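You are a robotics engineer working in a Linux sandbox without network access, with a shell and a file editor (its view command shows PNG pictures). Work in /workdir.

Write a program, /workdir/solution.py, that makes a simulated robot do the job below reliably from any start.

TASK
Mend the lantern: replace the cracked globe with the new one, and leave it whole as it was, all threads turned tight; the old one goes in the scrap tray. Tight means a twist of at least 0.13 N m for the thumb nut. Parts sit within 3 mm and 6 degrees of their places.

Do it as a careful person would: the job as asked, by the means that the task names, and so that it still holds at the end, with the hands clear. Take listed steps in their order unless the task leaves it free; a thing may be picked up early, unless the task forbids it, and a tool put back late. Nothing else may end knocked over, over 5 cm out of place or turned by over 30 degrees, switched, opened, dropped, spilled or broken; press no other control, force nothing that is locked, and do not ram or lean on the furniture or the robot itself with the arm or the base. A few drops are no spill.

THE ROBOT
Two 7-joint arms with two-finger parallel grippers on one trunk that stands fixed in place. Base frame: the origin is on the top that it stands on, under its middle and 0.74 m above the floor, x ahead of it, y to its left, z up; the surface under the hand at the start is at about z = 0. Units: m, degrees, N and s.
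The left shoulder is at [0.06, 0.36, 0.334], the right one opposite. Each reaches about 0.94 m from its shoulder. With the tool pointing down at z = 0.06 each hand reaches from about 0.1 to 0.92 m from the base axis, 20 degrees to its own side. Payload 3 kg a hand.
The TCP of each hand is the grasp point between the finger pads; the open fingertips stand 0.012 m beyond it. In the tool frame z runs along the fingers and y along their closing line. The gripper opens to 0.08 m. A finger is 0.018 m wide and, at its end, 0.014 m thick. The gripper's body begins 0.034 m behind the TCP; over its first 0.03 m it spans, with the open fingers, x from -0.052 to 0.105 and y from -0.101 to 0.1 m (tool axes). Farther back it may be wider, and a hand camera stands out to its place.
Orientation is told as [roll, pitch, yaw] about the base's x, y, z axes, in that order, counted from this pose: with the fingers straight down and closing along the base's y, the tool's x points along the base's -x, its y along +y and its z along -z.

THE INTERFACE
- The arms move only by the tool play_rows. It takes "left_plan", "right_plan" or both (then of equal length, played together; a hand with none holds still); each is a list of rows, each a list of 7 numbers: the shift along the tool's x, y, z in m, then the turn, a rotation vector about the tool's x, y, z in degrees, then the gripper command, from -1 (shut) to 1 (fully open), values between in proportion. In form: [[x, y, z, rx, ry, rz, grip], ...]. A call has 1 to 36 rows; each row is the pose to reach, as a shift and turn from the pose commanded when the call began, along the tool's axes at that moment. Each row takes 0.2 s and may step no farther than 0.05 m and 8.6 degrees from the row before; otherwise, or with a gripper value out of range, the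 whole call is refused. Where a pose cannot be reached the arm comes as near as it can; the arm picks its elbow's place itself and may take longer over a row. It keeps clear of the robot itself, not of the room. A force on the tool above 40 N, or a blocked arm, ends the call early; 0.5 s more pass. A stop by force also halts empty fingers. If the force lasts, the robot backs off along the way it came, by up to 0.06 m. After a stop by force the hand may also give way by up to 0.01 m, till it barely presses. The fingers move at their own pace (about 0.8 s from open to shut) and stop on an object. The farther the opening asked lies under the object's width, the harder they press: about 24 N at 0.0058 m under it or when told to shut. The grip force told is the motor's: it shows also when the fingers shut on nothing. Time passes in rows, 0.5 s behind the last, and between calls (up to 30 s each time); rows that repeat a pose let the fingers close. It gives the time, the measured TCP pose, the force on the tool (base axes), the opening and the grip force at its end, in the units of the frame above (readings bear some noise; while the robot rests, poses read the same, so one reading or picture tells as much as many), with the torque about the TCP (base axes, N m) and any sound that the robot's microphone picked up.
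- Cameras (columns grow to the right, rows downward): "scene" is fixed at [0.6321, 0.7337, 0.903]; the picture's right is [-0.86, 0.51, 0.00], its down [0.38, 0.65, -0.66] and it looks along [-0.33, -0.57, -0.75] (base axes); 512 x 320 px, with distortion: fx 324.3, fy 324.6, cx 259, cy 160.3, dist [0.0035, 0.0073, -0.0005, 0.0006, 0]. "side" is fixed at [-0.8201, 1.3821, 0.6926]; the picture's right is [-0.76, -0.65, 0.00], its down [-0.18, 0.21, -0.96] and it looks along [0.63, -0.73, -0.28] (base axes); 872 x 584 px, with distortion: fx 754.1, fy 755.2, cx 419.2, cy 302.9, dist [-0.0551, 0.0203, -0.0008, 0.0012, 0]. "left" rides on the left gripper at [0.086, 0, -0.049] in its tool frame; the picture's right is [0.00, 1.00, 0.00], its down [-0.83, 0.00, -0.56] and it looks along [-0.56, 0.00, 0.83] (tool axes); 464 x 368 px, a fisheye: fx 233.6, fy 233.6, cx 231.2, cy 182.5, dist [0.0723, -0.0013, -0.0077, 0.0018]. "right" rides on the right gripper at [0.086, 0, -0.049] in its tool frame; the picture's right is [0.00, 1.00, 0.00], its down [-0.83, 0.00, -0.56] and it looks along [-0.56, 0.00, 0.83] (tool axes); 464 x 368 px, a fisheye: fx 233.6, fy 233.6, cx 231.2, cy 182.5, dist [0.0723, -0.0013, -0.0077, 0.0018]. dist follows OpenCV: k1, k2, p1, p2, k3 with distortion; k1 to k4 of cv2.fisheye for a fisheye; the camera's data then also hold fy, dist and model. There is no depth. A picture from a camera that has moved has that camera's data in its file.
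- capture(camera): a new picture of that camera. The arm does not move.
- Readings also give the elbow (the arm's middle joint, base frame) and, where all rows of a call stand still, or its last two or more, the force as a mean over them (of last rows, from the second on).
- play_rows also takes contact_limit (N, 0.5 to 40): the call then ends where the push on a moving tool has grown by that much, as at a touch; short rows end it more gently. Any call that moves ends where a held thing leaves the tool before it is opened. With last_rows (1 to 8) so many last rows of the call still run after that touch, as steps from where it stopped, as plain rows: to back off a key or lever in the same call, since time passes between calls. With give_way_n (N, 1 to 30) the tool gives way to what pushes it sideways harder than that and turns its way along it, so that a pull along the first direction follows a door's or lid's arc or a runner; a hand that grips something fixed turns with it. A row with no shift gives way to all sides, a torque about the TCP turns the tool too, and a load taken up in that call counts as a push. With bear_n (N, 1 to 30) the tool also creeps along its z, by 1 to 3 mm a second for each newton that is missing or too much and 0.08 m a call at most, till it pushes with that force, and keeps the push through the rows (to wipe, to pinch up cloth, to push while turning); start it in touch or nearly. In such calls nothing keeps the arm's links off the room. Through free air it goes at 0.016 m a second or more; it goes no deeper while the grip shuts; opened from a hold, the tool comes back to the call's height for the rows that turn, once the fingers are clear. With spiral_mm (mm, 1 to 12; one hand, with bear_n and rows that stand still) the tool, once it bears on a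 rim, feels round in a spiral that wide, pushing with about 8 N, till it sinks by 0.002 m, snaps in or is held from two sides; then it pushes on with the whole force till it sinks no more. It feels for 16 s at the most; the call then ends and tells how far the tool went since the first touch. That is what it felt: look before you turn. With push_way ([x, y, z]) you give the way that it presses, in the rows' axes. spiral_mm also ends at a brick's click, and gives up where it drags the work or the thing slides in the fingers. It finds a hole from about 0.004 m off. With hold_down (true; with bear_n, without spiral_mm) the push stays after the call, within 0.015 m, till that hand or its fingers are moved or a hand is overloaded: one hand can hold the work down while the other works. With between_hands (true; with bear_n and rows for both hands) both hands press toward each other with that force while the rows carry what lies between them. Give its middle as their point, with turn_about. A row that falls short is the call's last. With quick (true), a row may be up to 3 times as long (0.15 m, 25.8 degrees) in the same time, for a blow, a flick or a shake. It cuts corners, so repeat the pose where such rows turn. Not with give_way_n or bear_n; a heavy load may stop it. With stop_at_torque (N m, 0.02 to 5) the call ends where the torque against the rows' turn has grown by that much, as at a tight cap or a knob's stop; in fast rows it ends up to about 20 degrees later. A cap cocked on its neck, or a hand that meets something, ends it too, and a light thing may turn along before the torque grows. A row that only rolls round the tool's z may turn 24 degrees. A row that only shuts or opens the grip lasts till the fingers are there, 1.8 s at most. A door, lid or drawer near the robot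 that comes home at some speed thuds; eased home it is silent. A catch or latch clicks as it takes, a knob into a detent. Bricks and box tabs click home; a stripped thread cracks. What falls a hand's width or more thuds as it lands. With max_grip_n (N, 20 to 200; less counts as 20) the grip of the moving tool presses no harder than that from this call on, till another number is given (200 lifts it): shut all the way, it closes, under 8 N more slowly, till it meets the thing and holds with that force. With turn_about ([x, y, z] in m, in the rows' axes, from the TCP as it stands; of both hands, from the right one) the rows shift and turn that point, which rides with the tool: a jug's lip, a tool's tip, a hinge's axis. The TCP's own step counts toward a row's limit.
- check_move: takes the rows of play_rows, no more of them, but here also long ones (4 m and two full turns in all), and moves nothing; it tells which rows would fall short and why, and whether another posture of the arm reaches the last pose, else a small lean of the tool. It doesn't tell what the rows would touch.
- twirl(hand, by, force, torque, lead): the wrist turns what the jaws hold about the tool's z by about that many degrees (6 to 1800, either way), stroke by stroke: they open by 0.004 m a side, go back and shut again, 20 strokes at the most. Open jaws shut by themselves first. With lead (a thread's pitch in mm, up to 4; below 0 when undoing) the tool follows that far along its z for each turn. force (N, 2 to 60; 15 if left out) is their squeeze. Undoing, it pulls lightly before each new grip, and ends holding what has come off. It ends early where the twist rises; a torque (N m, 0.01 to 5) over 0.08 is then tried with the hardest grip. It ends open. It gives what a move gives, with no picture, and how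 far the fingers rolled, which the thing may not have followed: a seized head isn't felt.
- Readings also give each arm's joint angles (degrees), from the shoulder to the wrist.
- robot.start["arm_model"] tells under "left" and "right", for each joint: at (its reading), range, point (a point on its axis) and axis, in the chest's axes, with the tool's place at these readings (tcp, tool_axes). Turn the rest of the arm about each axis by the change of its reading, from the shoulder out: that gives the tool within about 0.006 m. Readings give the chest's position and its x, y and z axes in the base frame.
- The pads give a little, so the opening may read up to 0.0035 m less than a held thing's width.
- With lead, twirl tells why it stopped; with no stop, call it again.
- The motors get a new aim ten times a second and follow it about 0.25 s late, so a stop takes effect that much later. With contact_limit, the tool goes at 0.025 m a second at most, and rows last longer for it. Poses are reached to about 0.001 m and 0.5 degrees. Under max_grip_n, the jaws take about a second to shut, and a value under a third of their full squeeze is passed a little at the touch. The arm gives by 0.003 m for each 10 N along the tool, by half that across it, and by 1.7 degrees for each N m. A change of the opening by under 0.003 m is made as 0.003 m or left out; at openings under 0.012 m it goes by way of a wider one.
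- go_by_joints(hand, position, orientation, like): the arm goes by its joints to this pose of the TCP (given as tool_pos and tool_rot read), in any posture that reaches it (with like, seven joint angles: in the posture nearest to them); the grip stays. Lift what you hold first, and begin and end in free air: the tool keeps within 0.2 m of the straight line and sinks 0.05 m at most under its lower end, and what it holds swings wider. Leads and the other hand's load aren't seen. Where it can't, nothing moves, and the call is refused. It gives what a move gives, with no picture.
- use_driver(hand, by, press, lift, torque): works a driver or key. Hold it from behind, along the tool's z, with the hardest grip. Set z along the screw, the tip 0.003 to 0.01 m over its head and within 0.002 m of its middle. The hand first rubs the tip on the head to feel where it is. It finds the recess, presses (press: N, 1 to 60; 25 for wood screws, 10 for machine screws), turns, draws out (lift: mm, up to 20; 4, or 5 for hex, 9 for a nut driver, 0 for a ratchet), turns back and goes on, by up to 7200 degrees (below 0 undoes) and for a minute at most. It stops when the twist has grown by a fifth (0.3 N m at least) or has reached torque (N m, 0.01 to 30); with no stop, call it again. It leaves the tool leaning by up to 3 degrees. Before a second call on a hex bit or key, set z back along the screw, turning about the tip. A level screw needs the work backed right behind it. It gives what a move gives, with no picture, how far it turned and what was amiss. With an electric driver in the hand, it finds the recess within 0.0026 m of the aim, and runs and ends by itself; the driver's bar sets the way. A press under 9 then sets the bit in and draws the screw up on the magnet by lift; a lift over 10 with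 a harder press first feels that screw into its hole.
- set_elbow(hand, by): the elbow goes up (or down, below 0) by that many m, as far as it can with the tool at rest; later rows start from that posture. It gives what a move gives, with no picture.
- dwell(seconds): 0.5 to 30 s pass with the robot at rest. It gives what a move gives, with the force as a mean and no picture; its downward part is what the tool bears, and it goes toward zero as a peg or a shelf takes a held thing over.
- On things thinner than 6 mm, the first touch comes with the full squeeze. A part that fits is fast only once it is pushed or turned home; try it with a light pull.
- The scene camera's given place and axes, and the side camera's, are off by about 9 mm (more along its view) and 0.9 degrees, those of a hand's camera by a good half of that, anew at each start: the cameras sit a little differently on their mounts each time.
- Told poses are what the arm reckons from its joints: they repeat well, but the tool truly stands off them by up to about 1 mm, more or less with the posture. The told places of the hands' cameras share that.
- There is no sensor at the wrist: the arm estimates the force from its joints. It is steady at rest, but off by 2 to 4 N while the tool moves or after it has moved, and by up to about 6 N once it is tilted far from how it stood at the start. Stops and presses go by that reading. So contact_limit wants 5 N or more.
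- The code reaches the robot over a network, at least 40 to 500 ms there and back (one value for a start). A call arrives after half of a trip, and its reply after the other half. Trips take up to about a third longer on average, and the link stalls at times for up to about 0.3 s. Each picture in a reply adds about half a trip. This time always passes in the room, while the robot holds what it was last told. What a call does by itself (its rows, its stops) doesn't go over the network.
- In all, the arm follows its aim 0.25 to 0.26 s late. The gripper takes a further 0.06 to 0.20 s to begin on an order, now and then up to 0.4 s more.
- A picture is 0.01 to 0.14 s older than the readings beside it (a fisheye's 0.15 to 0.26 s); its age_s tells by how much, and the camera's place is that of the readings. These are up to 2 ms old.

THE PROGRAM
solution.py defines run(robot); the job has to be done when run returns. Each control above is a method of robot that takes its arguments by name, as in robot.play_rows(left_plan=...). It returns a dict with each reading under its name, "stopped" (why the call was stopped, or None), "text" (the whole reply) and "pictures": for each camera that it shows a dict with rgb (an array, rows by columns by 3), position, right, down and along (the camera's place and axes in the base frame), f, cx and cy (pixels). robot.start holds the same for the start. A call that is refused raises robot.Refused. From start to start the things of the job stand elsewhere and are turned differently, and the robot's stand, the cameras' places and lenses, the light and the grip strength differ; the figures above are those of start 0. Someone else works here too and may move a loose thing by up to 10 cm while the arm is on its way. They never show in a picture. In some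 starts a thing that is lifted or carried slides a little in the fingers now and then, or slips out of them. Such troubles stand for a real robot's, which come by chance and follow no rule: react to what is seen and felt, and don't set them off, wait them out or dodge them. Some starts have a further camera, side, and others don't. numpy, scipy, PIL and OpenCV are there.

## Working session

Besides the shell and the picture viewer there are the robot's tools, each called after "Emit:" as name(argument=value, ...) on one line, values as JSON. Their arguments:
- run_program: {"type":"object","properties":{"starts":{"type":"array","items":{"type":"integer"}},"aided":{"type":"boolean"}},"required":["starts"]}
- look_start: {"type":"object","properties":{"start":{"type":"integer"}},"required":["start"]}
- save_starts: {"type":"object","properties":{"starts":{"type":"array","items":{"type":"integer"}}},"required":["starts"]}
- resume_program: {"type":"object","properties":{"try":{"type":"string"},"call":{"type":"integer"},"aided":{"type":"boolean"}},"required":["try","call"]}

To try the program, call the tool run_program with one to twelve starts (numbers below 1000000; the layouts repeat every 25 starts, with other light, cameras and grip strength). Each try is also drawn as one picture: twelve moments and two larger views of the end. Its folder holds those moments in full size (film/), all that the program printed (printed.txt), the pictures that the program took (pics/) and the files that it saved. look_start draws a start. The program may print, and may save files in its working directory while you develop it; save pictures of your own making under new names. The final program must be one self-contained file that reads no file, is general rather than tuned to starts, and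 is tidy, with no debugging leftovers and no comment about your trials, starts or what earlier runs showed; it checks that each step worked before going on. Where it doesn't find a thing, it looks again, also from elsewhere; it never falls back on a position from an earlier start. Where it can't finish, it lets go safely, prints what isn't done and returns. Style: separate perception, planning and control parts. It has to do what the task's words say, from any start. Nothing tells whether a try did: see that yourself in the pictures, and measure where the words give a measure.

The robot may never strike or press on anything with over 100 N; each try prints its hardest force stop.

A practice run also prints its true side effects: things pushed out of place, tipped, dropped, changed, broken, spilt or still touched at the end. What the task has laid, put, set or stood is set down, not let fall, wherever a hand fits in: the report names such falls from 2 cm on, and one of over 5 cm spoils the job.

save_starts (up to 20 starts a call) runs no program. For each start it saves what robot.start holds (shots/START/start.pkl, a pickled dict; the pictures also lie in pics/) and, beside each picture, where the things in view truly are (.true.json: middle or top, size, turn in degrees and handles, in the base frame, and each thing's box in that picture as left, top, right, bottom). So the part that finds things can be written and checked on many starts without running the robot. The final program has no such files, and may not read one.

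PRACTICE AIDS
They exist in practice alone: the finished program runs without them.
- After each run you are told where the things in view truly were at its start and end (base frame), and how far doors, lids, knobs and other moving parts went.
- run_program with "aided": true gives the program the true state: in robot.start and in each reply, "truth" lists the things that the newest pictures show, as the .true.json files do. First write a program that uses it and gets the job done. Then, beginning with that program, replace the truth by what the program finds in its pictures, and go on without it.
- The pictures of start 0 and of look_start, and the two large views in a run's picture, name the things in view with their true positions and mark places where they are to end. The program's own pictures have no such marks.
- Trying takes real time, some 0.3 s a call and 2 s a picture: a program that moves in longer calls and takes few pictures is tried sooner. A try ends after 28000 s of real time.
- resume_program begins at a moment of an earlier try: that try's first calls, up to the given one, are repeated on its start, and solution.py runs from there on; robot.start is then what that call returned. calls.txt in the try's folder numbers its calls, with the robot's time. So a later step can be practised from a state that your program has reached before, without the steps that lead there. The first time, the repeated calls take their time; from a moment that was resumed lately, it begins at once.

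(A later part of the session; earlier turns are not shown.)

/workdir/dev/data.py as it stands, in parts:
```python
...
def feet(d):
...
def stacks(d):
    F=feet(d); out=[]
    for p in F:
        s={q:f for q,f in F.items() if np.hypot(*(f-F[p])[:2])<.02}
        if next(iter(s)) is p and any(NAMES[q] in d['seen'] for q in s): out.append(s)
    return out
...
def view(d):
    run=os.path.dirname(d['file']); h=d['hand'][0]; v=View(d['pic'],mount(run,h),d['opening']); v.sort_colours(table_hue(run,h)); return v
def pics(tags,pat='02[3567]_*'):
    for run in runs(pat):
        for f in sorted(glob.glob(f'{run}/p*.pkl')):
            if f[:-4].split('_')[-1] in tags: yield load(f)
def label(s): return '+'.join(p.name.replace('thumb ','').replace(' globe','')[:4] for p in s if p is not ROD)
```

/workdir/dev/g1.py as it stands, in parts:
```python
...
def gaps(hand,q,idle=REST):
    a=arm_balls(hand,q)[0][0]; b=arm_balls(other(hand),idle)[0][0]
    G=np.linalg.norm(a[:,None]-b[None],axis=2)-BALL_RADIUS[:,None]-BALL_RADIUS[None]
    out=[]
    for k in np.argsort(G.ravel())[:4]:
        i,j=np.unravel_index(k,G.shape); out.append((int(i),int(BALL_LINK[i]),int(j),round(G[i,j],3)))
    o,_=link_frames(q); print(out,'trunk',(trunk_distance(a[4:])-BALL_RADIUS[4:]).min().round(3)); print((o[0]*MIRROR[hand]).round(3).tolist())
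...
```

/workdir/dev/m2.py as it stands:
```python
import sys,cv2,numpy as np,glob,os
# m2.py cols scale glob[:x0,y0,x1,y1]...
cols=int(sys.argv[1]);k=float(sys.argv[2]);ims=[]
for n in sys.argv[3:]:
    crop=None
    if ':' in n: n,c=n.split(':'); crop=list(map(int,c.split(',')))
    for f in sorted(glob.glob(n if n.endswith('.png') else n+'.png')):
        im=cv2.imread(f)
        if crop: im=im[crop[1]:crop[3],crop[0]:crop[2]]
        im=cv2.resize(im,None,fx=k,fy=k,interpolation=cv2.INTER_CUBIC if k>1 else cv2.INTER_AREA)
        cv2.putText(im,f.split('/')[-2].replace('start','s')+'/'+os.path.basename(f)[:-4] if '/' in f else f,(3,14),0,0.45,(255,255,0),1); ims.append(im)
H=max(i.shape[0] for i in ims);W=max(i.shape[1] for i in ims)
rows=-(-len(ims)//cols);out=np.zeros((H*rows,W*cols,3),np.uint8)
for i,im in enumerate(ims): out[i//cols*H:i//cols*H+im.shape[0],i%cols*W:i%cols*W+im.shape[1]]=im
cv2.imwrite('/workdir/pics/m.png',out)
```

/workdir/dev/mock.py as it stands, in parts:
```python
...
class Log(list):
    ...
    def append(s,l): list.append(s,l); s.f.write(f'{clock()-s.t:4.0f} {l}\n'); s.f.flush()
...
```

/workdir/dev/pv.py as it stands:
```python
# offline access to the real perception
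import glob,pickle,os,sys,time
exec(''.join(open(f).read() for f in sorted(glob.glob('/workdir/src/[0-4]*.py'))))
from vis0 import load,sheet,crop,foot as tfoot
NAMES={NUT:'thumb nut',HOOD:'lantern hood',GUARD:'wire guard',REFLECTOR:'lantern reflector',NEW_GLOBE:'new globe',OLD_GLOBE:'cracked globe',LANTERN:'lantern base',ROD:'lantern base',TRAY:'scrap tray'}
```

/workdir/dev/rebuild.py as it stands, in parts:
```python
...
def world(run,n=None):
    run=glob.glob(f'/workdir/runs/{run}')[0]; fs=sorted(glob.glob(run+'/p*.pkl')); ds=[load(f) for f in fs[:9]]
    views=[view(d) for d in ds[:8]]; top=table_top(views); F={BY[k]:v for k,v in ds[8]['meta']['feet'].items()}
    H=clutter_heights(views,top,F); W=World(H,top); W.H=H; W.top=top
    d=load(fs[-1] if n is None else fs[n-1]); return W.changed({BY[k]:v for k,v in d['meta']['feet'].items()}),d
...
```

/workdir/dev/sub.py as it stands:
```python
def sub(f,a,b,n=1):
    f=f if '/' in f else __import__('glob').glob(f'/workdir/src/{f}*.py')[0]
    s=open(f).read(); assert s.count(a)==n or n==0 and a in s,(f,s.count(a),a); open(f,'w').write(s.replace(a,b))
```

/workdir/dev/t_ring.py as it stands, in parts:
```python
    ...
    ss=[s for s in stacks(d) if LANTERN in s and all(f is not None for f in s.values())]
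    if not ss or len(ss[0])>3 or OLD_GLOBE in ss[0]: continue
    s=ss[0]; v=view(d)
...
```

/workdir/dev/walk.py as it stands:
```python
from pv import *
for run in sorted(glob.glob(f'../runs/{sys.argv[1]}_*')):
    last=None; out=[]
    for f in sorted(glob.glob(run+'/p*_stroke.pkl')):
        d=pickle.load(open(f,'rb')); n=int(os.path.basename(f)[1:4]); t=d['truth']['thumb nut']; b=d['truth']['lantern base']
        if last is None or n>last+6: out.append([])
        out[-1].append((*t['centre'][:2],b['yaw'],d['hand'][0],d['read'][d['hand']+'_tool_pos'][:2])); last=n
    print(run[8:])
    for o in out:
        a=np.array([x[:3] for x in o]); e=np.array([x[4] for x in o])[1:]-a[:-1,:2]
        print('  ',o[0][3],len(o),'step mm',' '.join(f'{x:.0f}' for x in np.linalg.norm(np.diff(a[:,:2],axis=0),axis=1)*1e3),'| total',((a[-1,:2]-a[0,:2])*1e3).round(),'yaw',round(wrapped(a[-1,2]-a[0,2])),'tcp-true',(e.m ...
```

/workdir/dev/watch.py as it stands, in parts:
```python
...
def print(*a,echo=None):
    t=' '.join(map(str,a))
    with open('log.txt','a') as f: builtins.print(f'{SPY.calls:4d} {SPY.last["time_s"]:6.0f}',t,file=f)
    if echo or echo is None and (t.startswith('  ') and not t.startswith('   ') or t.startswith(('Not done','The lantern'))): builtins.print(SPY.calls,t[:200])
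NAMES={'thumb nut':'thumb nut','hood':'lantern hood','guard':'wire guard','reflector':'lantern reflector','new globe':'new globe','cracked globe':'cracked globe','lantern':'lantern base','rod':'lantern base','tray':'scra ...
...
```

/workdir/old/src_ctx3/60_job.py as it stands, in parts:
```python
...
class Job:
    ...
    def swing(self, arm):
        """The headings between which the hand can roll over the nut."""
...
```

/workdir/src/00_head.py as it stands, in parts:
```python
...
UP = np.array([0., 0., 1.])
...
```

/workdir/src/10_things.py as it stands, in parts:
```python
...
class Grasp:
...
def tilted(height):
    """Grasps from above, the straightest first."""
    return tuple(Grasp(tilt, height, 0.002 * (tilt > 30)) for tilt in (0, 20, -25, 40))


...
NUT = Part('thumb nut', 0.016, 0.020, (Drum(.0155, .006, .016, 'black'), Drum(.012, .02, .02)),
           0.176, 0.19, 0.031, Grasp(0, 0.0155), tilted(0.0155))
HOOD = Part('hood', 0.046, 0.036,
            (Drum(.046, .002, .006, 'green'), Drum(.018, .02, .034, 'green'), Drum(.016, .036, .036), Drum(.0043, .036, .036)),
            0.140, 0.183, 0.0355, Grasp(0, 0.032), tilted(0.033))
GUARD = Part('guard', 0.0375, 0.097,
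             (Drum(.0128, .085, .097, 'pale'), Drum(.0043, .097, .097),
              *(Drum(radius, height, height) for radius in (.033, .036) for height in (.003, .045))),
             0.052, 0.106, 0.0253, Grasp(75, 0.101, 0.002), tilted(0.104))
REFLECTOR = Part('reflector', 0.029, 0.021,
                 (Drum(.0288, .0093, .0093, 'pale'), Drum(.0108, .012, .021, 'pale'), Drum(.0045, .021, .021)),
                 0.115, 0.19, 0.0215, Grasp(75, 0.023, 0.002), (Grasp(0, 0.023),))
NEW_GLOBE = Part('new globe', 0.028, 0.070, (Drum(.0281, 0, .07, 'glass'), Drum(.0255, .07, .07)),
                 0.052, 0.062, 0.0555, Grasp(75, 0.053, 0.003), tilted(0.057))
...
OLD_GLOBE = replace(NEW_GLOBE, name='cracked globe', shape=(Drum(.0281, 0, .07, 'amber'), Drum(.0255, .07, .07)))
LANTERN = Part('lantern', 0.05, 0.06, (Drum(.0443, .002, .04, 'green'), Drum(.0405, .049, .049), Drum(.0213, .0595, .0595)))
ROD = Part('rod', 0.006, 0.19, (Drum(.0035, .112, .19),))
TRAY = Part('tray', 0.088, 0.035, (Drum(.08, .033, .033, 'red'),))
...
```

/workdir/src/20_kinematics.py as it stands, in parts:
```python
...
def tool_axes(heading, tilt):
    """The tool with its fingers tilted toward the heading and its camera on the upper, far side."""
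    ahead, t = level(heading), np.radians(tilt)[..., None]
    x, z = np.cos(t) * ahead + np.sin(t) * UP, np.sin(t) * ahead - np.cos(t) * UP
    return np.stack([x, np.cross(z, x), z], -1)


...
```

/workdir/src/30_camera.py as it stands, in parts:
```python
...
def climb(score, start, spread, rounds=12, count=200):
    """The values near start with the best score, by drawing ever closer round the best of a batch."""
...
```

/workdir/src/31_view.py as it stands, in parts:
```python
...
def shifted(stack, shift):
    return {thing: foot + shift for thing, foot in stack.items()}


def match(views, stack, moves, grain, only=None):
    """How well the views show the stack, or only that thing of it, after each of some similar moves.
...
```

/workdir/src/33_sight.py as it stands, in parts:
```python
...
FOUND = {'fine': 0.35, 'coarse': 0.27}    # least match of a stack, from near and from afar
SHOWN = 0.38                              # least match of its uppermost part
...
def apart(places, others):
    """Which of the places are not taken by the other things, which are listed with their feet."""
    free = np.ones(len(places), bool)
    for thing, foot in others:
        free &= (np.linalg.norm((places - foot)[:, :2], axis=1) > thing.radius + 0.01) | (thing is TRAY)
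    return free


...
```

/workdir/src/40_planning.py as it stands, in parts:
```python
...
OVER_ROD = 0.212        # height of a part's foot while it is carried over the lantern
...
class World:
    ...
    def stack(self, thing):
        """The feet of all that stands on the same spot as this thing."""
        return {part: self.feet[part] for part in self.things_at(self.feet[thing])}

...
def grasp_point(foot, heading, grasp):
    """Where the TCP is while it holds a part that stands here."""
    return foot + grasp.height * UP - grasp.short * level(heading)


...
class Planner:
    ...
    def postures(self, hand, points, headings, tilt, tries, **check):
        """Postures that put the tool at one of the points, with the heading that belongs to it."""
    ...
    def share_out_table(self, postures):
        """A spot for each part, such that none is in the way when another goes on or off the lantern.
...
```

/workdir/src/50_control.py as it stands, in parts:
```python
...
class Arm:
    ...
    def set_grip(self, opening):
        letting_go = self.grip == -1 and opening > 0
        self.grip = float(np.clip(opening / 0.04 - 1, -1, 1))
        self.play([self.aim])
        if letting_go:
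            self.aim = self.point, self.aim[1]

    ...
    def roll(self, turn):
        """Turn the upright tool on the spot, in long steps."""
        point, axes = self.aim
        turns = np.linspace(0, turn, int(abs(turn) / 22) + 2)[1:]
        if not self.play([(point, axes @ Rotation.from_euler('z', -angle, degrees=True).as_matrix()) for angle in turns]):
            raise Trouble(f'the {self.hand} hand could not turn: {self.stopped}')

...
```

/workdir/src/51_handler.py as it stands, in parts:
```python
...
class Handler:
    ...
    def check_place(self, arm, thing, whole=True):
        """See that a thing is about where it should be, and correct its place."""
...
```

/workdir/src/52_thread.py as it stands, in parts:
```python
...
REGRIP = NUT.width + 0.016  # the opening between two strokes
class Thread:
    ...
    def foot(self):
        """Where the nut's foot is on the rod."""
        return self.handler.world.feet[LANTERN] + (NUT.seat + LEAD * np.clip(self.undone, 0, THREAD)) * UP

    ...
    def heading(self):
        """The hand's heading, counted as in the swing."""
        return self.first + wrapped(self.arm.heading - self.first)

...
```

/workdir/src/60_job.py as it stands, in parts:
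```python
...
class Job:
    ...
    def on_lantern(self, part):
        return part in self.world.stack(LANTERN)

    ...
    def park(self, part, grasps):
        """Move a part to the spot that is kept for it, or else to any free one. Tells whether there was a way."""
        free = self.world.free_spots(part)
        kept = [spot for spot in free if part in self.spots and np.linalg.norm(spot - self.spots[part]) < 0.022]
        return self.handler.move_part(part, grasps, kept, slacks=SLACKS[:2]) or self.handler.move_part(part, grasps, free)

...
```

View /workdir/pics/m.png

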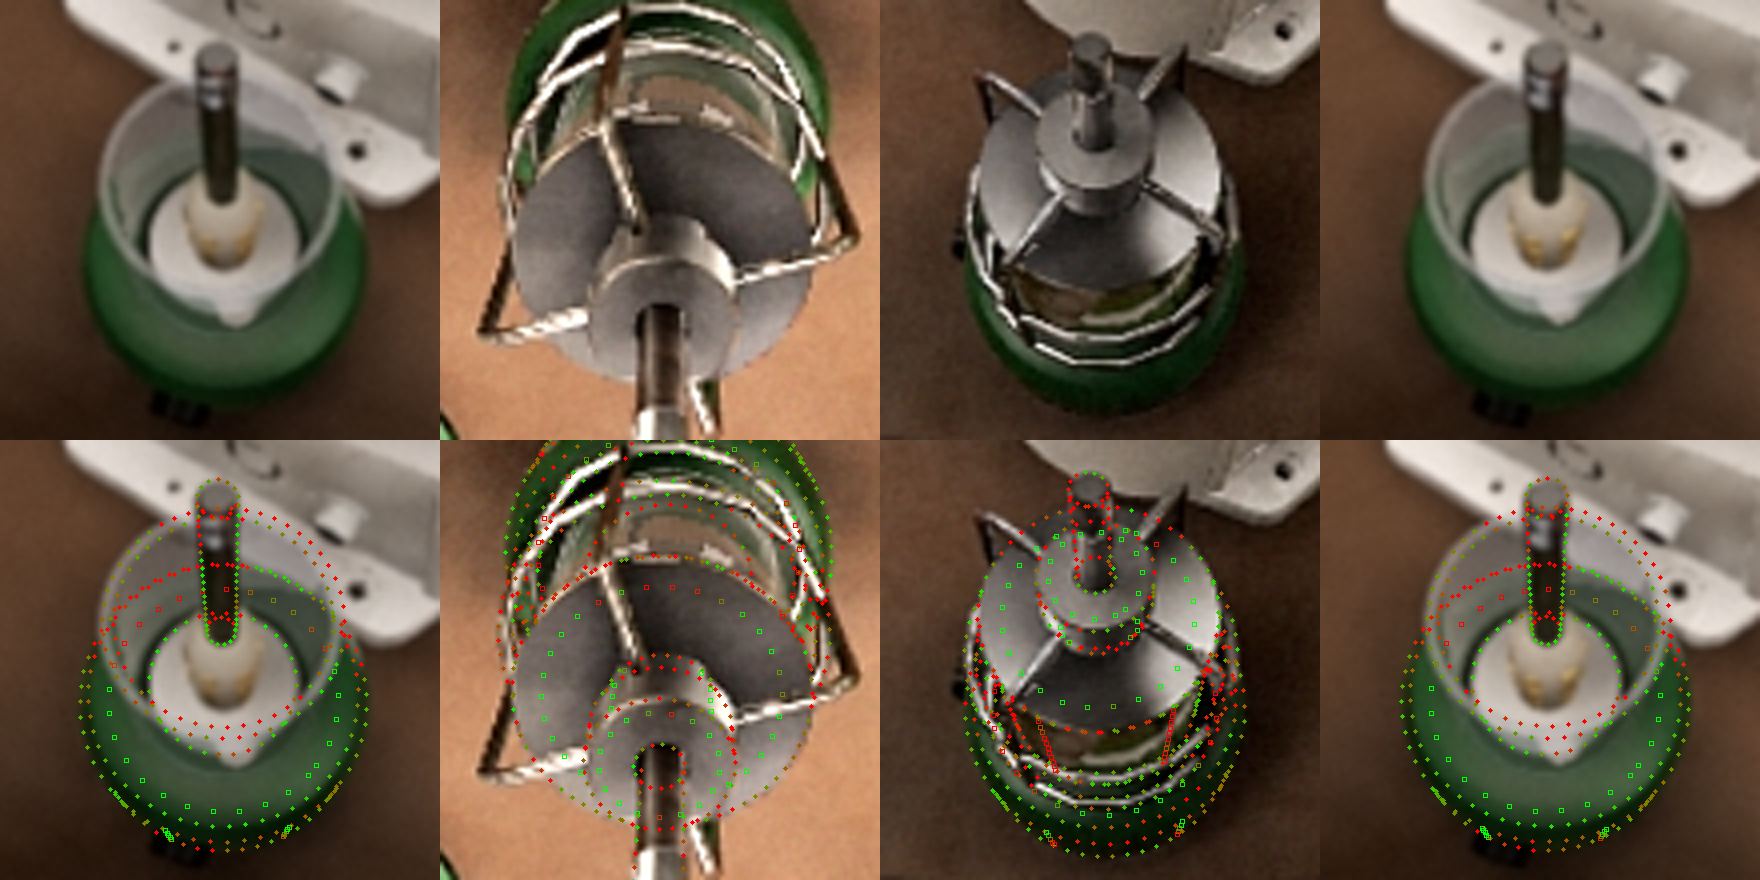

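```bash
cd /workdir/dev; cat > t_top.py <<'E'
from data import *
import collections
R=collections.defaultdict(list); N=collections.defaultdict(list); rng=np.random.default_rng(0)
def nxt(s):
    if LANTERN not in s: return REFLECTOR if OLD_GLOBE in s and len(s)==1 else None
    if NEW_GLOBE not in s and OLD_GLOBE not in s: return NEW_GLOBE
    return next((p for p in (REFLECTOR,GUARD,HOOD,NUT) if p not in s),None)
def fit(v,s): return climb(lambda m:match([v],s,m,'fine')-.01*(m[:,2]/.002)**2,np.zeros(3),[.002,.002,.001],8,80)
z=np.zeros((1,3))
def sc(v,s):
    top=max(s,key=lambda q:s[q][2]+q.height*(q is not ROD)); r=fit(v,s); s=shifted(s,r)
    q=match([v],s,z,'fine')[0]; w={k:f for k,f in s.items() if k is not top}
    return np.hypot(*r[:2])*1e3,q,match([v],s,z,'fine',top)[0],q-match([v],w,z,'fine')[0]
for d in pics(('look','left','base','preview'),sys.argv[1]):
    v=view(d); ss=[s for s in stacks(d) if all(f is not None for f in s.values()) and TRAY not in s and np.hypot(*(next(iter(s.values()))-v.tcp-.04*v.tool_axes[:,2])[:2])<.08]
    if not ss: continue
    s=ss[0]
    if GUARD in s and LANTERN in s and REFLECTOR not in s: continue
    if len(s)>1: R[label(s)].append(sc(v,s))
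    p=nxt(s)
    if p:
        t=s|{p:(s[LANTERN]+p.seat*UP if LANTERN in s else s[OLD_GLOBE]+.063*UP)}; N[label({q:0 for q in NAMES if q in t})].append(sc(v,t))
P=lambda x,p:np.percentile(x,p).round(2)
for k,r in R.items():
    r=np.array(r); n=np.array(N.get(k,[(0,0,0,0)])); print(f'{k:30s}',len(r),'q',P(r[:,1],[0,50]),'top',P(r[:,2],[0,50]),'gain',P(r[:,3],[0,50]),'sum',P(r[:,2]+r[:,3],0),'NEG',len(n),P(n[:,2],[50,100]),P(n[:,3],[50,100]),P(n[:,2]+n[:,3],100))
E
time python3 t_top.py '032_*'
```

```text
nut+hood+guar+refl+crac+lant   50 q [0.58 0.67] top [0.45 0.58] gain [0.1  0.14] sum 0.56 NEG 10 [-0.01  0.01] [-0.18 -0.15] -0.15
hood+guar+refl+crac+lant       10 q [0.61 0.64] top [0.69 0.75] gain [0.44 0.5 ] sum 1.13 NEG 11 [0.05 0.07] [-0.27 -0.14] -0.09
guar+refl+crac+lant            11 q [0.4  0.43] top [0.46 0.53] gain [0.02 0.05] sum 0.49 NEG 22 [0.24 0.37] [-0.11 -0.06] 0.32
refl+crac+lant                 22 q [0.49 0.6 ] top [0.5  0.58] gain [0.18 0.24] sum 0.67 NEG 1 [0. 0.] [0. 0.] 0.0
refl+crac                      26 q [0.61 0.71] top [0.73 0.78] gain [0.39 0.46] sum 1.14 NEG 16 [0.22 0.31] [-0.31  0.01] 0.32
lant                           40 q [0.61 0.67] top [0.66 0.7 ] gain [-0.01  0.11] sum 0.7 NEG 1 [0. 0.] [0. 0.] 0.0
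new+lant                       100 q [0.42 0.51] top [0.34 0.57] gain [-0.06  0.  ] sum 0.29 NEG 40 [0.   0.08] [-0.17 -0.15] -0.07
refl+new+lant                  16 q [0.52 0.64] top [0.47 0.56] gain [0.25 0.33] sum 0.73 NEG 100 [0.29 0.44] [0.04 0.17] 0.6
guar+refl+new+lant             17 q [0.38 0.47] top [0.44 0.5 ] gain [0.02 0.07] sum 0.46 NEG 16 [0.26 0.34] [-0.12 -0.1 ] 0.23
hood+guar+refl+new+lant        17 q [0.63 0.68] top [0.7  0.75] gain [0.47 0.51] sum 1.2 NEG 17 [0.04 0.08] [-0.3  -0.22] -0.19
nut+hood+guar+refl+new+lant    29 q [0.62 0.68] top [0.46 0.6 ] gain [0.1  0.15] sum 0.56 NEG 17 [-0.01  0.03] [-0.21 -0.16] -0.15
real	1m7.938s
user	1m5.218s
sys	0m1.214s
```

```bash
cd /workdir/dev; sed -e 's/len(ss\[0\])>3 or OLD_GLOBE in ss\[0\]/GUARD not in ss[0] or HOOD in ss[0] or REFLECTOR not in ss[0]/' -e 's/m>.33/m>.27/' t_ring.py > t_ring2.py; python3 t_ring2.py
```

```text
5 28
  r 0.003 z 0.19 0.38
  r 0.0285 z 0.126 0.35
```

View /workdir/pics/m.png

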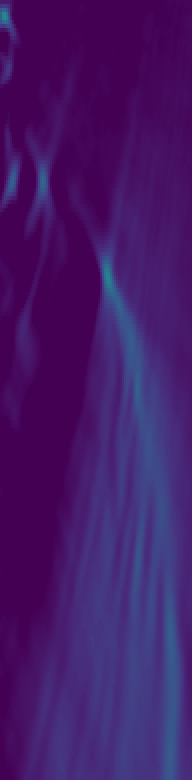

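```bash
cd /workdir/dev; grep -h " hold " -B1 -A1 ../runs/032_*/log.txt | grep -v '^--\|\[stop\]\|truth' | cut -c13-150 | head -50
```

```text
      sink gap 5.4 off [0.3, -0.1, 5.4] force [ 0.  -0.7  1. ]
      hold p063_r_held thumb nut [1.1, 0.9, 0.6] lean 0.0 true ([-0.3, -0.2, 0.1], 0)
      sink gap 4.6 off [0.9, 0.2, 4.6] force [-0.7  0.2  2. ]
      hold p065_r_held thumb nut [-1.7, -1.0, 0.4] lean -0.0 true ([-1.1, 1.1, -0.1], 1)
      seek_hole [2.8, 3.2, -4.7] 
      sink gap 4.0 off [-0.4, -0.7, 4.0] force [ 0.1 -2.4 -0.5]
      hold p042_r_held new globe [0.3, -0.9, -2.6] lean -2.8 true ([0.4, -1.2, -3.0], 3)
      seek_hole [-2.6, 8.0, -1.1] 
      sink gap 6.3 off [-0.5, -0.0, 6.3] force [-0.5  2.2  1.1]
      hold p051_r_held reflector [1.0, -0.1, -4.8] lean 0.1 true ([0.6, -0.0, -5.8], 0)
      sink gap 12.6 off [0.5, 0.8, 12.6] force [3.5 1.4 2.3]
      hold p064_l_held hood [-0.7, 0.3, -11.5] lean -0.2 true ([-0.1, -0.5, -12.6], 1)
      sink gap 4.6 off [0.2, -0.2, 4.6] force [ 2.  -0.7  1.5]
      hold p069_r_held thumb nut [-0.3, 2.2, 1.3] lean -0.0 true ([-0.7, 2.4, 0.9], 3)
      sink gap 4.8 off [0.6, -1.0, 4.8] force [-0.6 -0.4  0.7]
      hold p063_r_held thumb nut [0.5, 0.1, 1.2] lean -0.0 true ([-0.2, 0.0, -0.3], 0)
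      seek_hole [-4.4, 0.9, -4.7] 
      sink gap 6.7 off [0.7, 0.6, 6.7] force [ 0.9 -0.7  1.7]
      hold p087_r_held thumb nut [-1.7, 2.3, 0.4] lean 0.0 true ([-0.1, 2.1, -0.2], 1)
      sink gap 6.6 off [-0.5, 0.3, 6.6] force [0.5 1.6 4. ]
      hold p071_r_held guard [1.2, 2.0, -2.5] lean 0.1 true ([-0.1, 1.6, -6.1], 0)
      sink gap 4.8 off [-0.3, 0.3, 4.8] force [-1.9  0.2  0.9]
      hold p083_l_held thumb nut [1.2, -0.6, -1.1] lean 0.0 true ([2.4, -3.0, -0.3], 1)
      seek_hole [-2.5, 6.0, -5.0] 
```

```bash
cd /workdir/dev; python3 walk.py 032 | cut -c1-190
```

```text
032_start0
   l 17 step mm 0 0 0 0 1 0 0 1 0 1 0 1 0 1 0 1 | total [0. 4.] yaw 5 tcp-true [-1.1  0.7] [0.6 0.7]
   l 24 step mm 2 1 3 1 0 3 2 2 2 1 1 1 0 0 0 0 0 0 0 0 3 0 1 | total [-19.  -7.] yaw -30 tcp-true [-1.   0.7] [0.6 0.6]
032_start10
   r 17 step mm 1 0 0 0 1 0 0 0 0 2 1 0 1 1 0 1 | total [-7. -3.] yaw 11 tcp-true [ 0.1 -1.3] [0.5 0.7]
   r 21 step mm 0 0 1 0 0 0 0 0 1 0 0 0 0 0 0 0 0 0 0 0 | total [ 2. -1.] yaw -7 tcp-true [-0.4 -1.2] [0.7 0.6]
032_start11
   l 17 step mm 1 0 0 0 0 0 0 0 1 0 1 3 1 0 0 0 | total [-4.  4.] yaw 6 tcp-true [-1.2 -0.1] [0.8 0.4]
   l 22 step mm 0 0 0 0 0 0 0 0 0 0 0 0 0 0 0 0 0 1 0 1 0 | total [ 2. -1.] yaw -5 tcp-true [-0.2  0. ] [0.6 0.5]
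032_start12
   r 17 step mm 0 0 0 0 0 0 1 2 0 4 0 0 0 1 1 1 | total [10. -3.] yaw 16 tcp-true [ 1.4 -0.7] [0.5 0.6]
   r 21 step mm 0 1 0 1 0 1 0 0 0 1 2 1 0 0 0 0 0 0 0 0 | total [3. 4.] yaw -13 tcp-true [ 0.6 -0.6] [0.6 0.5]
032_start14
   r 17 step mm 0 1 0 0 1 4 3 2 4 0 2 4 2 2 2 1 | total [-13.  23.] yaw 48 tcp-true [-1.2  0.8] [0.6 0.6]
   r 22 step mm 1 2 1 2 2 2 3 0 0 0 0 1 0 0 0 0 0 0 0 3 1 | total [-12.  13.] yaw -30 tcp-true [-0.6  1.2] [0.8 0.8]
032_start18
   r 24 step mm 1 0 0 0 2 3 3 1 0 1 0 1 0 0 2 1 1 2 0 1 1 0 0 | total [-6. 19.] yaw 29 tcp-true [-1.4  1.1] [0.6 0.8]
   r 32 step mm 0 0 0 0 0 0 0 1 0 0 0 1 0 0 1 0 1 1 0 0 1 1 0 0 0 0 0 0 0 0 1 | total [-6.  2.] yaw -8 tcp-true [-1.2  1.3] [0.5 0.6]
032_start2
   l 21 step mm 1 0 0 0 0 1 2 1 2 4 0 1 2 0 0 0 2 0 0 0 | total [14.  4.] yaw 21 tcp-true [1.  1.2] [1.  0.6]
   l 21 step mm 0 1 1 0 0 0 1 1 0 0 0 0 0 0 0 0 0 1 0 1 | total [-1. -1.] yaw -7 tcp-true [-1.4  1.7] [1.2 1.2]
032_start21
   l 30 step mm 0 0 0 1 1 1 1 1 0 0 1 0 1 0 1 0 0 0 0 0 1 0 0 1 1 1 0 1 0 | total [-8. -8.] yaw 12 tcp-true [ 0.1 -1.7] [0.6 0.6]
032_start22
   r 26 step mm 3 3 0 0 0 1 0 1 0 1 1 1 3 0 1 0 2 1 0 0 0 1 1 1 0 | total [-11.  16.] yaw 31 tcp-true [-1.1 -0.4] [0.6 0.8]
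032_start5
   r 33 step mm 0 0 0 0 0 0 0 0 2 0 1 0 0 0 0 0 0 0 0 0 1 0 0 0 0 0 0 0 0 0 1 0 | total [-4.  3.] yaw 5 tcp-true [-0.8  0.1] [0.7 0.6]
032_start7
   l 38 step mm 0 0 0 0 0 0 1 1 0 0 0 0 0 0 0 0 0 0 0 0 0 0 0 0 0 0 0 0 0 0 0 0 0 0 0 0 0 | total [ 0. -1.] yaw 3 tcp-true [0.8 0.8] [0.6 0.5]
   l 40 step mm 0 0 0 0 0 0 0 0 0 0 1 0 1 0 0 0 1 0 0 0 0 0 0 0 0 0 0 1 0 0 0 0 0 0 0 1 2 0 0 | total [3. 0.] yaw -11 tcp-true [1.1 1.7] [0.7 0.5]
032_start8
   r 51 step mm 1 1 1 0 0 0 0 1 0 0 0 0 0 0 0 0 0 1 0 0 0 0 1 0 1 0 0 0 0 0 1 0 0 0 0 0 0 1 0 0 0 0 0 0 0 1 0 0 1 0 | total [ 1. 11.] yaw 19 tcp-true [-1.3  1.5] [0.6 0.6]
```

```bash
cd /workdir/dev; python3 - <<'E'
from sub import sub
sub('33',"""SHOWN = 0.38                              # least match of its uppermost part
""","""SHOWN = {NUT: 0.22, HOOD: 0.35, GUARD: 0.3, REFLECTOR: 0.36, NEW_GLOBE: 0.2, OLD_GLOBE: 0.25}    # and of its uppermost part
""")
sub('33',"part)[0] > SHOWN","part)[0] > SHOWN[part]")
sub('33',"""        shifts, best, least = shifts[apart(next(iter(stack.values())) + shifts, others)], None, FOUND[grain]
""","""        shifts = shifts[apart(next(iter(stack.values())) + shifts, others)]
        best, least = None, FOUND[grain] - 0.05 * (GUARD in stack and HOOD not in stack and LANTERN in stack)
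""")
sub('10',"Grasp(0, 0.032), tilted(0.033))","Grasp(0, 0.034), tilted(0.035))")
sub('50',"        if abs(self.opening - part.width) > 0.003:","        if self.stopped or abs(self.opening - part.width) > 0.003:")
sub('40',"""        first, second = ((np.where(over, OVER_ROD, low) + put.height)[:, None] * UP
""","""        first, second = (np.where(over, OVER_ROD + max(put.height, part.height), low + put.height)[:, None] * UP
""")
sub('51',"if np.linalg.norm(shift) < 0.003 and abs(lean) < 3:","if np.linalg.norm(shift * [1, 1, 1.5]) < 0.003 and abs(lean) < 3:")
sub('51',"if gaps[-1] < 0.004 or not fits and","if gaps[-1] < 0.003 or not fits and")
sub('52',"""        self.arm = self.swing = self.first = self.slack = None
""","""        self.arm = self.swing = self.first = self.slack = self.error = None
""")
sub('52',"""        arm.set_grip(REGRIP)

    def span(self):""","""        arm.set_grip(REGRIP)
        self.error = self.sight_error()

    def sight_error(self):
        \"\"\"How far the camera misplaces the nut, as a complex number in the hand's axes: from both ends of the swing.\"\"\"
        seen = []
        for end in self.swing:
            self.arm.roll(end - self.heading())
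            self.handler.check_place(self.arm, NUT, whole=False)
            seen.append(complex(*self.foot()[:2]))
        turn = np.diff(np.exp(1j * np.radians(self.swing)))[0]
        return (seen[1] - seen[0]) * turn.conjugate() / (abs(turn) ** 2 + 0.1)

    def span(self):""")
sub('52',"""        point = grasp_point(self.foot(), 0., NUT.fit)
""","""        error = self.error * np.exp(1j * np.radians(self.heading()))
        point = grasp_point(self.foot() - [error.real, error.imag, 0], 0., NUT.fit)
""")
sub('60',"""        old = self.on_lantern(OLD_GLOBE)
""","""        if self.in_the_way:
            steps.append(('move the new globe aside', self.make_room))
        old = self.on_lantern(OLD_GLOBE)
""")
sub('60',"""        self.spots = None

""","""        self.spots = None
        self.in_the_way = False    # whether the new globe has to go to another spot first

""")
sub('60',"""share_out_table(self.handler.postures())
""","""share_out_table(self.handler.postures())
        place = self.world.feet[NEW_GLOBE]
        self.in_the_way = np.linalg.norm(self.spots.get(NEW_GLOBE, place) - place) > 0.001

    def make_room(self):
        self.park(NEW_GLOBE, NEW_GLOBE.loose)
        self.in_the_way = False
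""")
E
grep -h "left the tool" ../runs/02[5-9]*/log.txt ../runs/03*/log.txt -l | tr '\n' ' '; python3 m2.py 4 1 ../runs/028_start10/p036* ../runs/028_start12/p044* ../runs/032_start5/p046* ../runs/032_start5/p047* 2>&1 | tail -1
```

```text
../runs/027_start11/log.txt ../runs/027_start12/log.txt ../runs/028_start10/log.txt ../runs/028_start11/log.txt ../runs/028_start12/log.txt ../runs/028_start14/log.txt ../runs/028_start7/log.txt ../runs/032_start5/log.txt 
```

```bash
cd /workdir/dev; for r in 027_start11 027_start12 028_start10 028_start11 028_start12 028_start14 028_start7 032_start5; do echo == $r; grep "left the tool" -B3 -A3 ../runs/$r/log.txt | cut -c1-160 | head -9; done; python3 m2.py 4 1 ../runs/028_start10/p036*png ../runs/028_start12/p044*png ../runs/032_start5/p046*png ../runs/032_start5/p047*png
```

```text
== 027_start11
   put guard 0 0.6 
put on the hood
   t 595.6 left tilt 0 hd 180.0 turn 0.0 goal [ 0.32 -0.24  0.14] merit 3.3 [-67.  65. 109. 150. -61.  77.  84.]
      [stop] 266 play_rows stopped in row 4 (left hand): the held thing left the tool; the commanded pose is now the measured one
TROUBLE the left hand did not get there: stopped in row 4 (left hand): the held thing left the tool; the commanded pose is now the measured one call 266
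time_s: 625.4
left_tool_pos: [0.3593, 0.1205, 0.1025]
left_tool_rot: [-0.1, -0.1, -0.1]
== 027_start12
   t 381.6 left tilt 75 hd 142.5 turn 0.0 goal [0.21 0.33 0.  ] merit 2.7 [ 18.   8.  37. 137.  17. 108.  15.]
take off the cracked globe
   t 420.6 left tilt 75 hd 150.0 turn -45.0 goal [0.36 0.21 0.  ] merit 2.1 [ 28.   6.  23. 140.  21. 107.  15.]
      [stop] 192 play_rows stopped in row 5 (left hand): the held thing left the tool; the commanded pose is now the measured one
TROUBLE the left hand did not get there: stopped in row 5 (left hand): the held thing left the tool; the commanded pose is now the measured one call 192
time_s: 434.5
left_tool_pos: [0.1103, 0.1378, 0.1919]
left_tool_rot: [0.7, 74.9, -29.2]
== 028_start10
 216    358 take off the guard
 216    358      left tilt 75 hd 187.5 goal [ 0.39 -0.21  0.  ] merit -0.2
 223    374       find p035_l_look lantern 5 shift [1.8, 0.2, 0.2] q 0.51 top 0.54 err [1.3, -0.3]
 230    385       [stop] play_rows stopped in row 13 (left hand): the held thing left the tool; the commanded pose is now the measured one
 230    385       [heard] thud
 230    388   the left hand did not get there: stopped in row 13 (left hand): the held thing left the tool; the commanded pose is now the measured one
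 231    390 look for the guard
 234    395       [truth] p036_l_seek guard off [175.0, -150.0, -13.5] tilt 105
 234    395       find p036_l_seek guard 1 NONE
== 028_start11
 299    555      right tilt 75 hd 247.5 goal [ 0.32 -0.24  0.05] merit 2.2
 301    558       find p052_r_look new globe 1 shift [1.3, -4.3, -0.9] q 0.4 top 0.4 err [1.7, -3.7]
 303    560       find p053_r_look new globe 1 shift [-1.0, 4.3, -0.3] q 0.45 top 0.45 err [0.7, 0.6]
 307    568       [stop] play_rows stopped in row 5 (right hand): the held thing left the tool; the commanded pose is now the measured one
 307    569   the right hand did not get there: stopped in row 5 (right hand): the held thing left the tool; the commanded pose is now the measured one
 309    576 look for the new globe
 316    590       find p054_l_seek new globe 1 shift [1.5, -8.4, -0.5] q 0.47 top 0.47 err [0.2, -1.8]
 316    590 put on the new globe
--
== 028_start12
 267    434      right tilt 75 hd 202.5 goal [0.11 0.14 0.05] merit 0.7
 270    438       find p042_r_look new globe 1 shift [-0.4, -3.8, -1.0] q 0.47 top 0.47 err [0.0, -3.4]
 272    441       find p043_r_look new globe 1 shift [2.3, 3.7, 0.3] q 0.45 top 0.45 err [2.3, 0.3]
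 276    446       [stop] play_rows stopped in row 9 (right hand): the held thing left the tool; the commanded pose is now the measured one
 276    446       [heard] thud
 276    449   the right hand did not get there: stopped in row 9 (right hand): the held thing left the tool; the commanded pose is now the measured one
 278    454 look for the new globe
 281    457       [truth] p044_r_seek new globe off [-17.3, 66.7, -7.0] tilt 90
 281    457       find p044_r_seek new globe 1 NONE
== 028_start14
 225    383 take off the guard
 225    383      left tilt 75 hd 142.5 goal [ 0.09 -0.15  0.  ] merit -0.7
 234    403       find p035_l_look lantern 5 shift [-0.4, -1.8, 0.0] q 0.51 top 0.62 err [-0.6, -1.5]
 239    411       [stop] play_rows stopped in row 5 (left hand): the held thing left the tool; the commanded pose is now the measured one
 239    412   the left hand did not get there: stopped in row 5 (left hand): the held thing left the tool; the commanded pose is now the measured one
 240    414 look for the guard
 248    429       find p036_r_seek lantern 5 shift [0.7, 1.5, 0.4] q 0.4 top 0.5 err [0.2, 0.0]
 248    429 take off the guard
--
== 028_start7
 402    594      left tilt 75 hd 225.0 goal [ 0.45 -0.39  0.  ] merit 0.2
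 405    600       find p058_l_look lantern 5 shift [1.0, -0.9, 0.2] q 0.51 top 0.62 err [1.5, -0.1]
 413    614       hold p059_l_held guard [0.3, -0.0, -0.4] lean 0.1 true ([0.1, -1.4, 0.9], 0)
 415    616       [stop] play_rows stopped in row 28 (left hand): the held thing left the tool; the commanded pose is now the measured one
 415    616       [heard] thud
 418    627       [stop] play_rows stopped in row 9 (left hand): the force on the tool changed by as much as was asked; the commanded pose now li
 418    630   the guard has slipped out of the fingers
== 032_start5
 303    481       find p044_r_look lantern 7 shift [0.0, 0.0, -0.3] q 0.65 top 0.56 err [-0.9, 0.3]
 306    488      carry high False turn -45.0 goal [0.33 0.21 0.  ]
 308    489       find p045_r_lift lantern 6 shift [-0.0, -0.4, 0.1] q 0.63 top 0.72 err [-0.9, -0.0]
 310    491       [stop] play_rows stopped in row 4 (right hand): the held thing left the tool; the commanded pose is now the measured one
 310    491       [heard] thud
 310    493   the right hand did not get there: stopped in row 4 (right hand): the held thing left the tool; the commanded pose is now the measured one
 312    498      recovered; missing ['thumb nut'] load None
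 312    498 look for the thumb nut
 315    501       [truth] p046_r_seek thumb nut off [58.0, 61.0, 0.0] tilt 180
```

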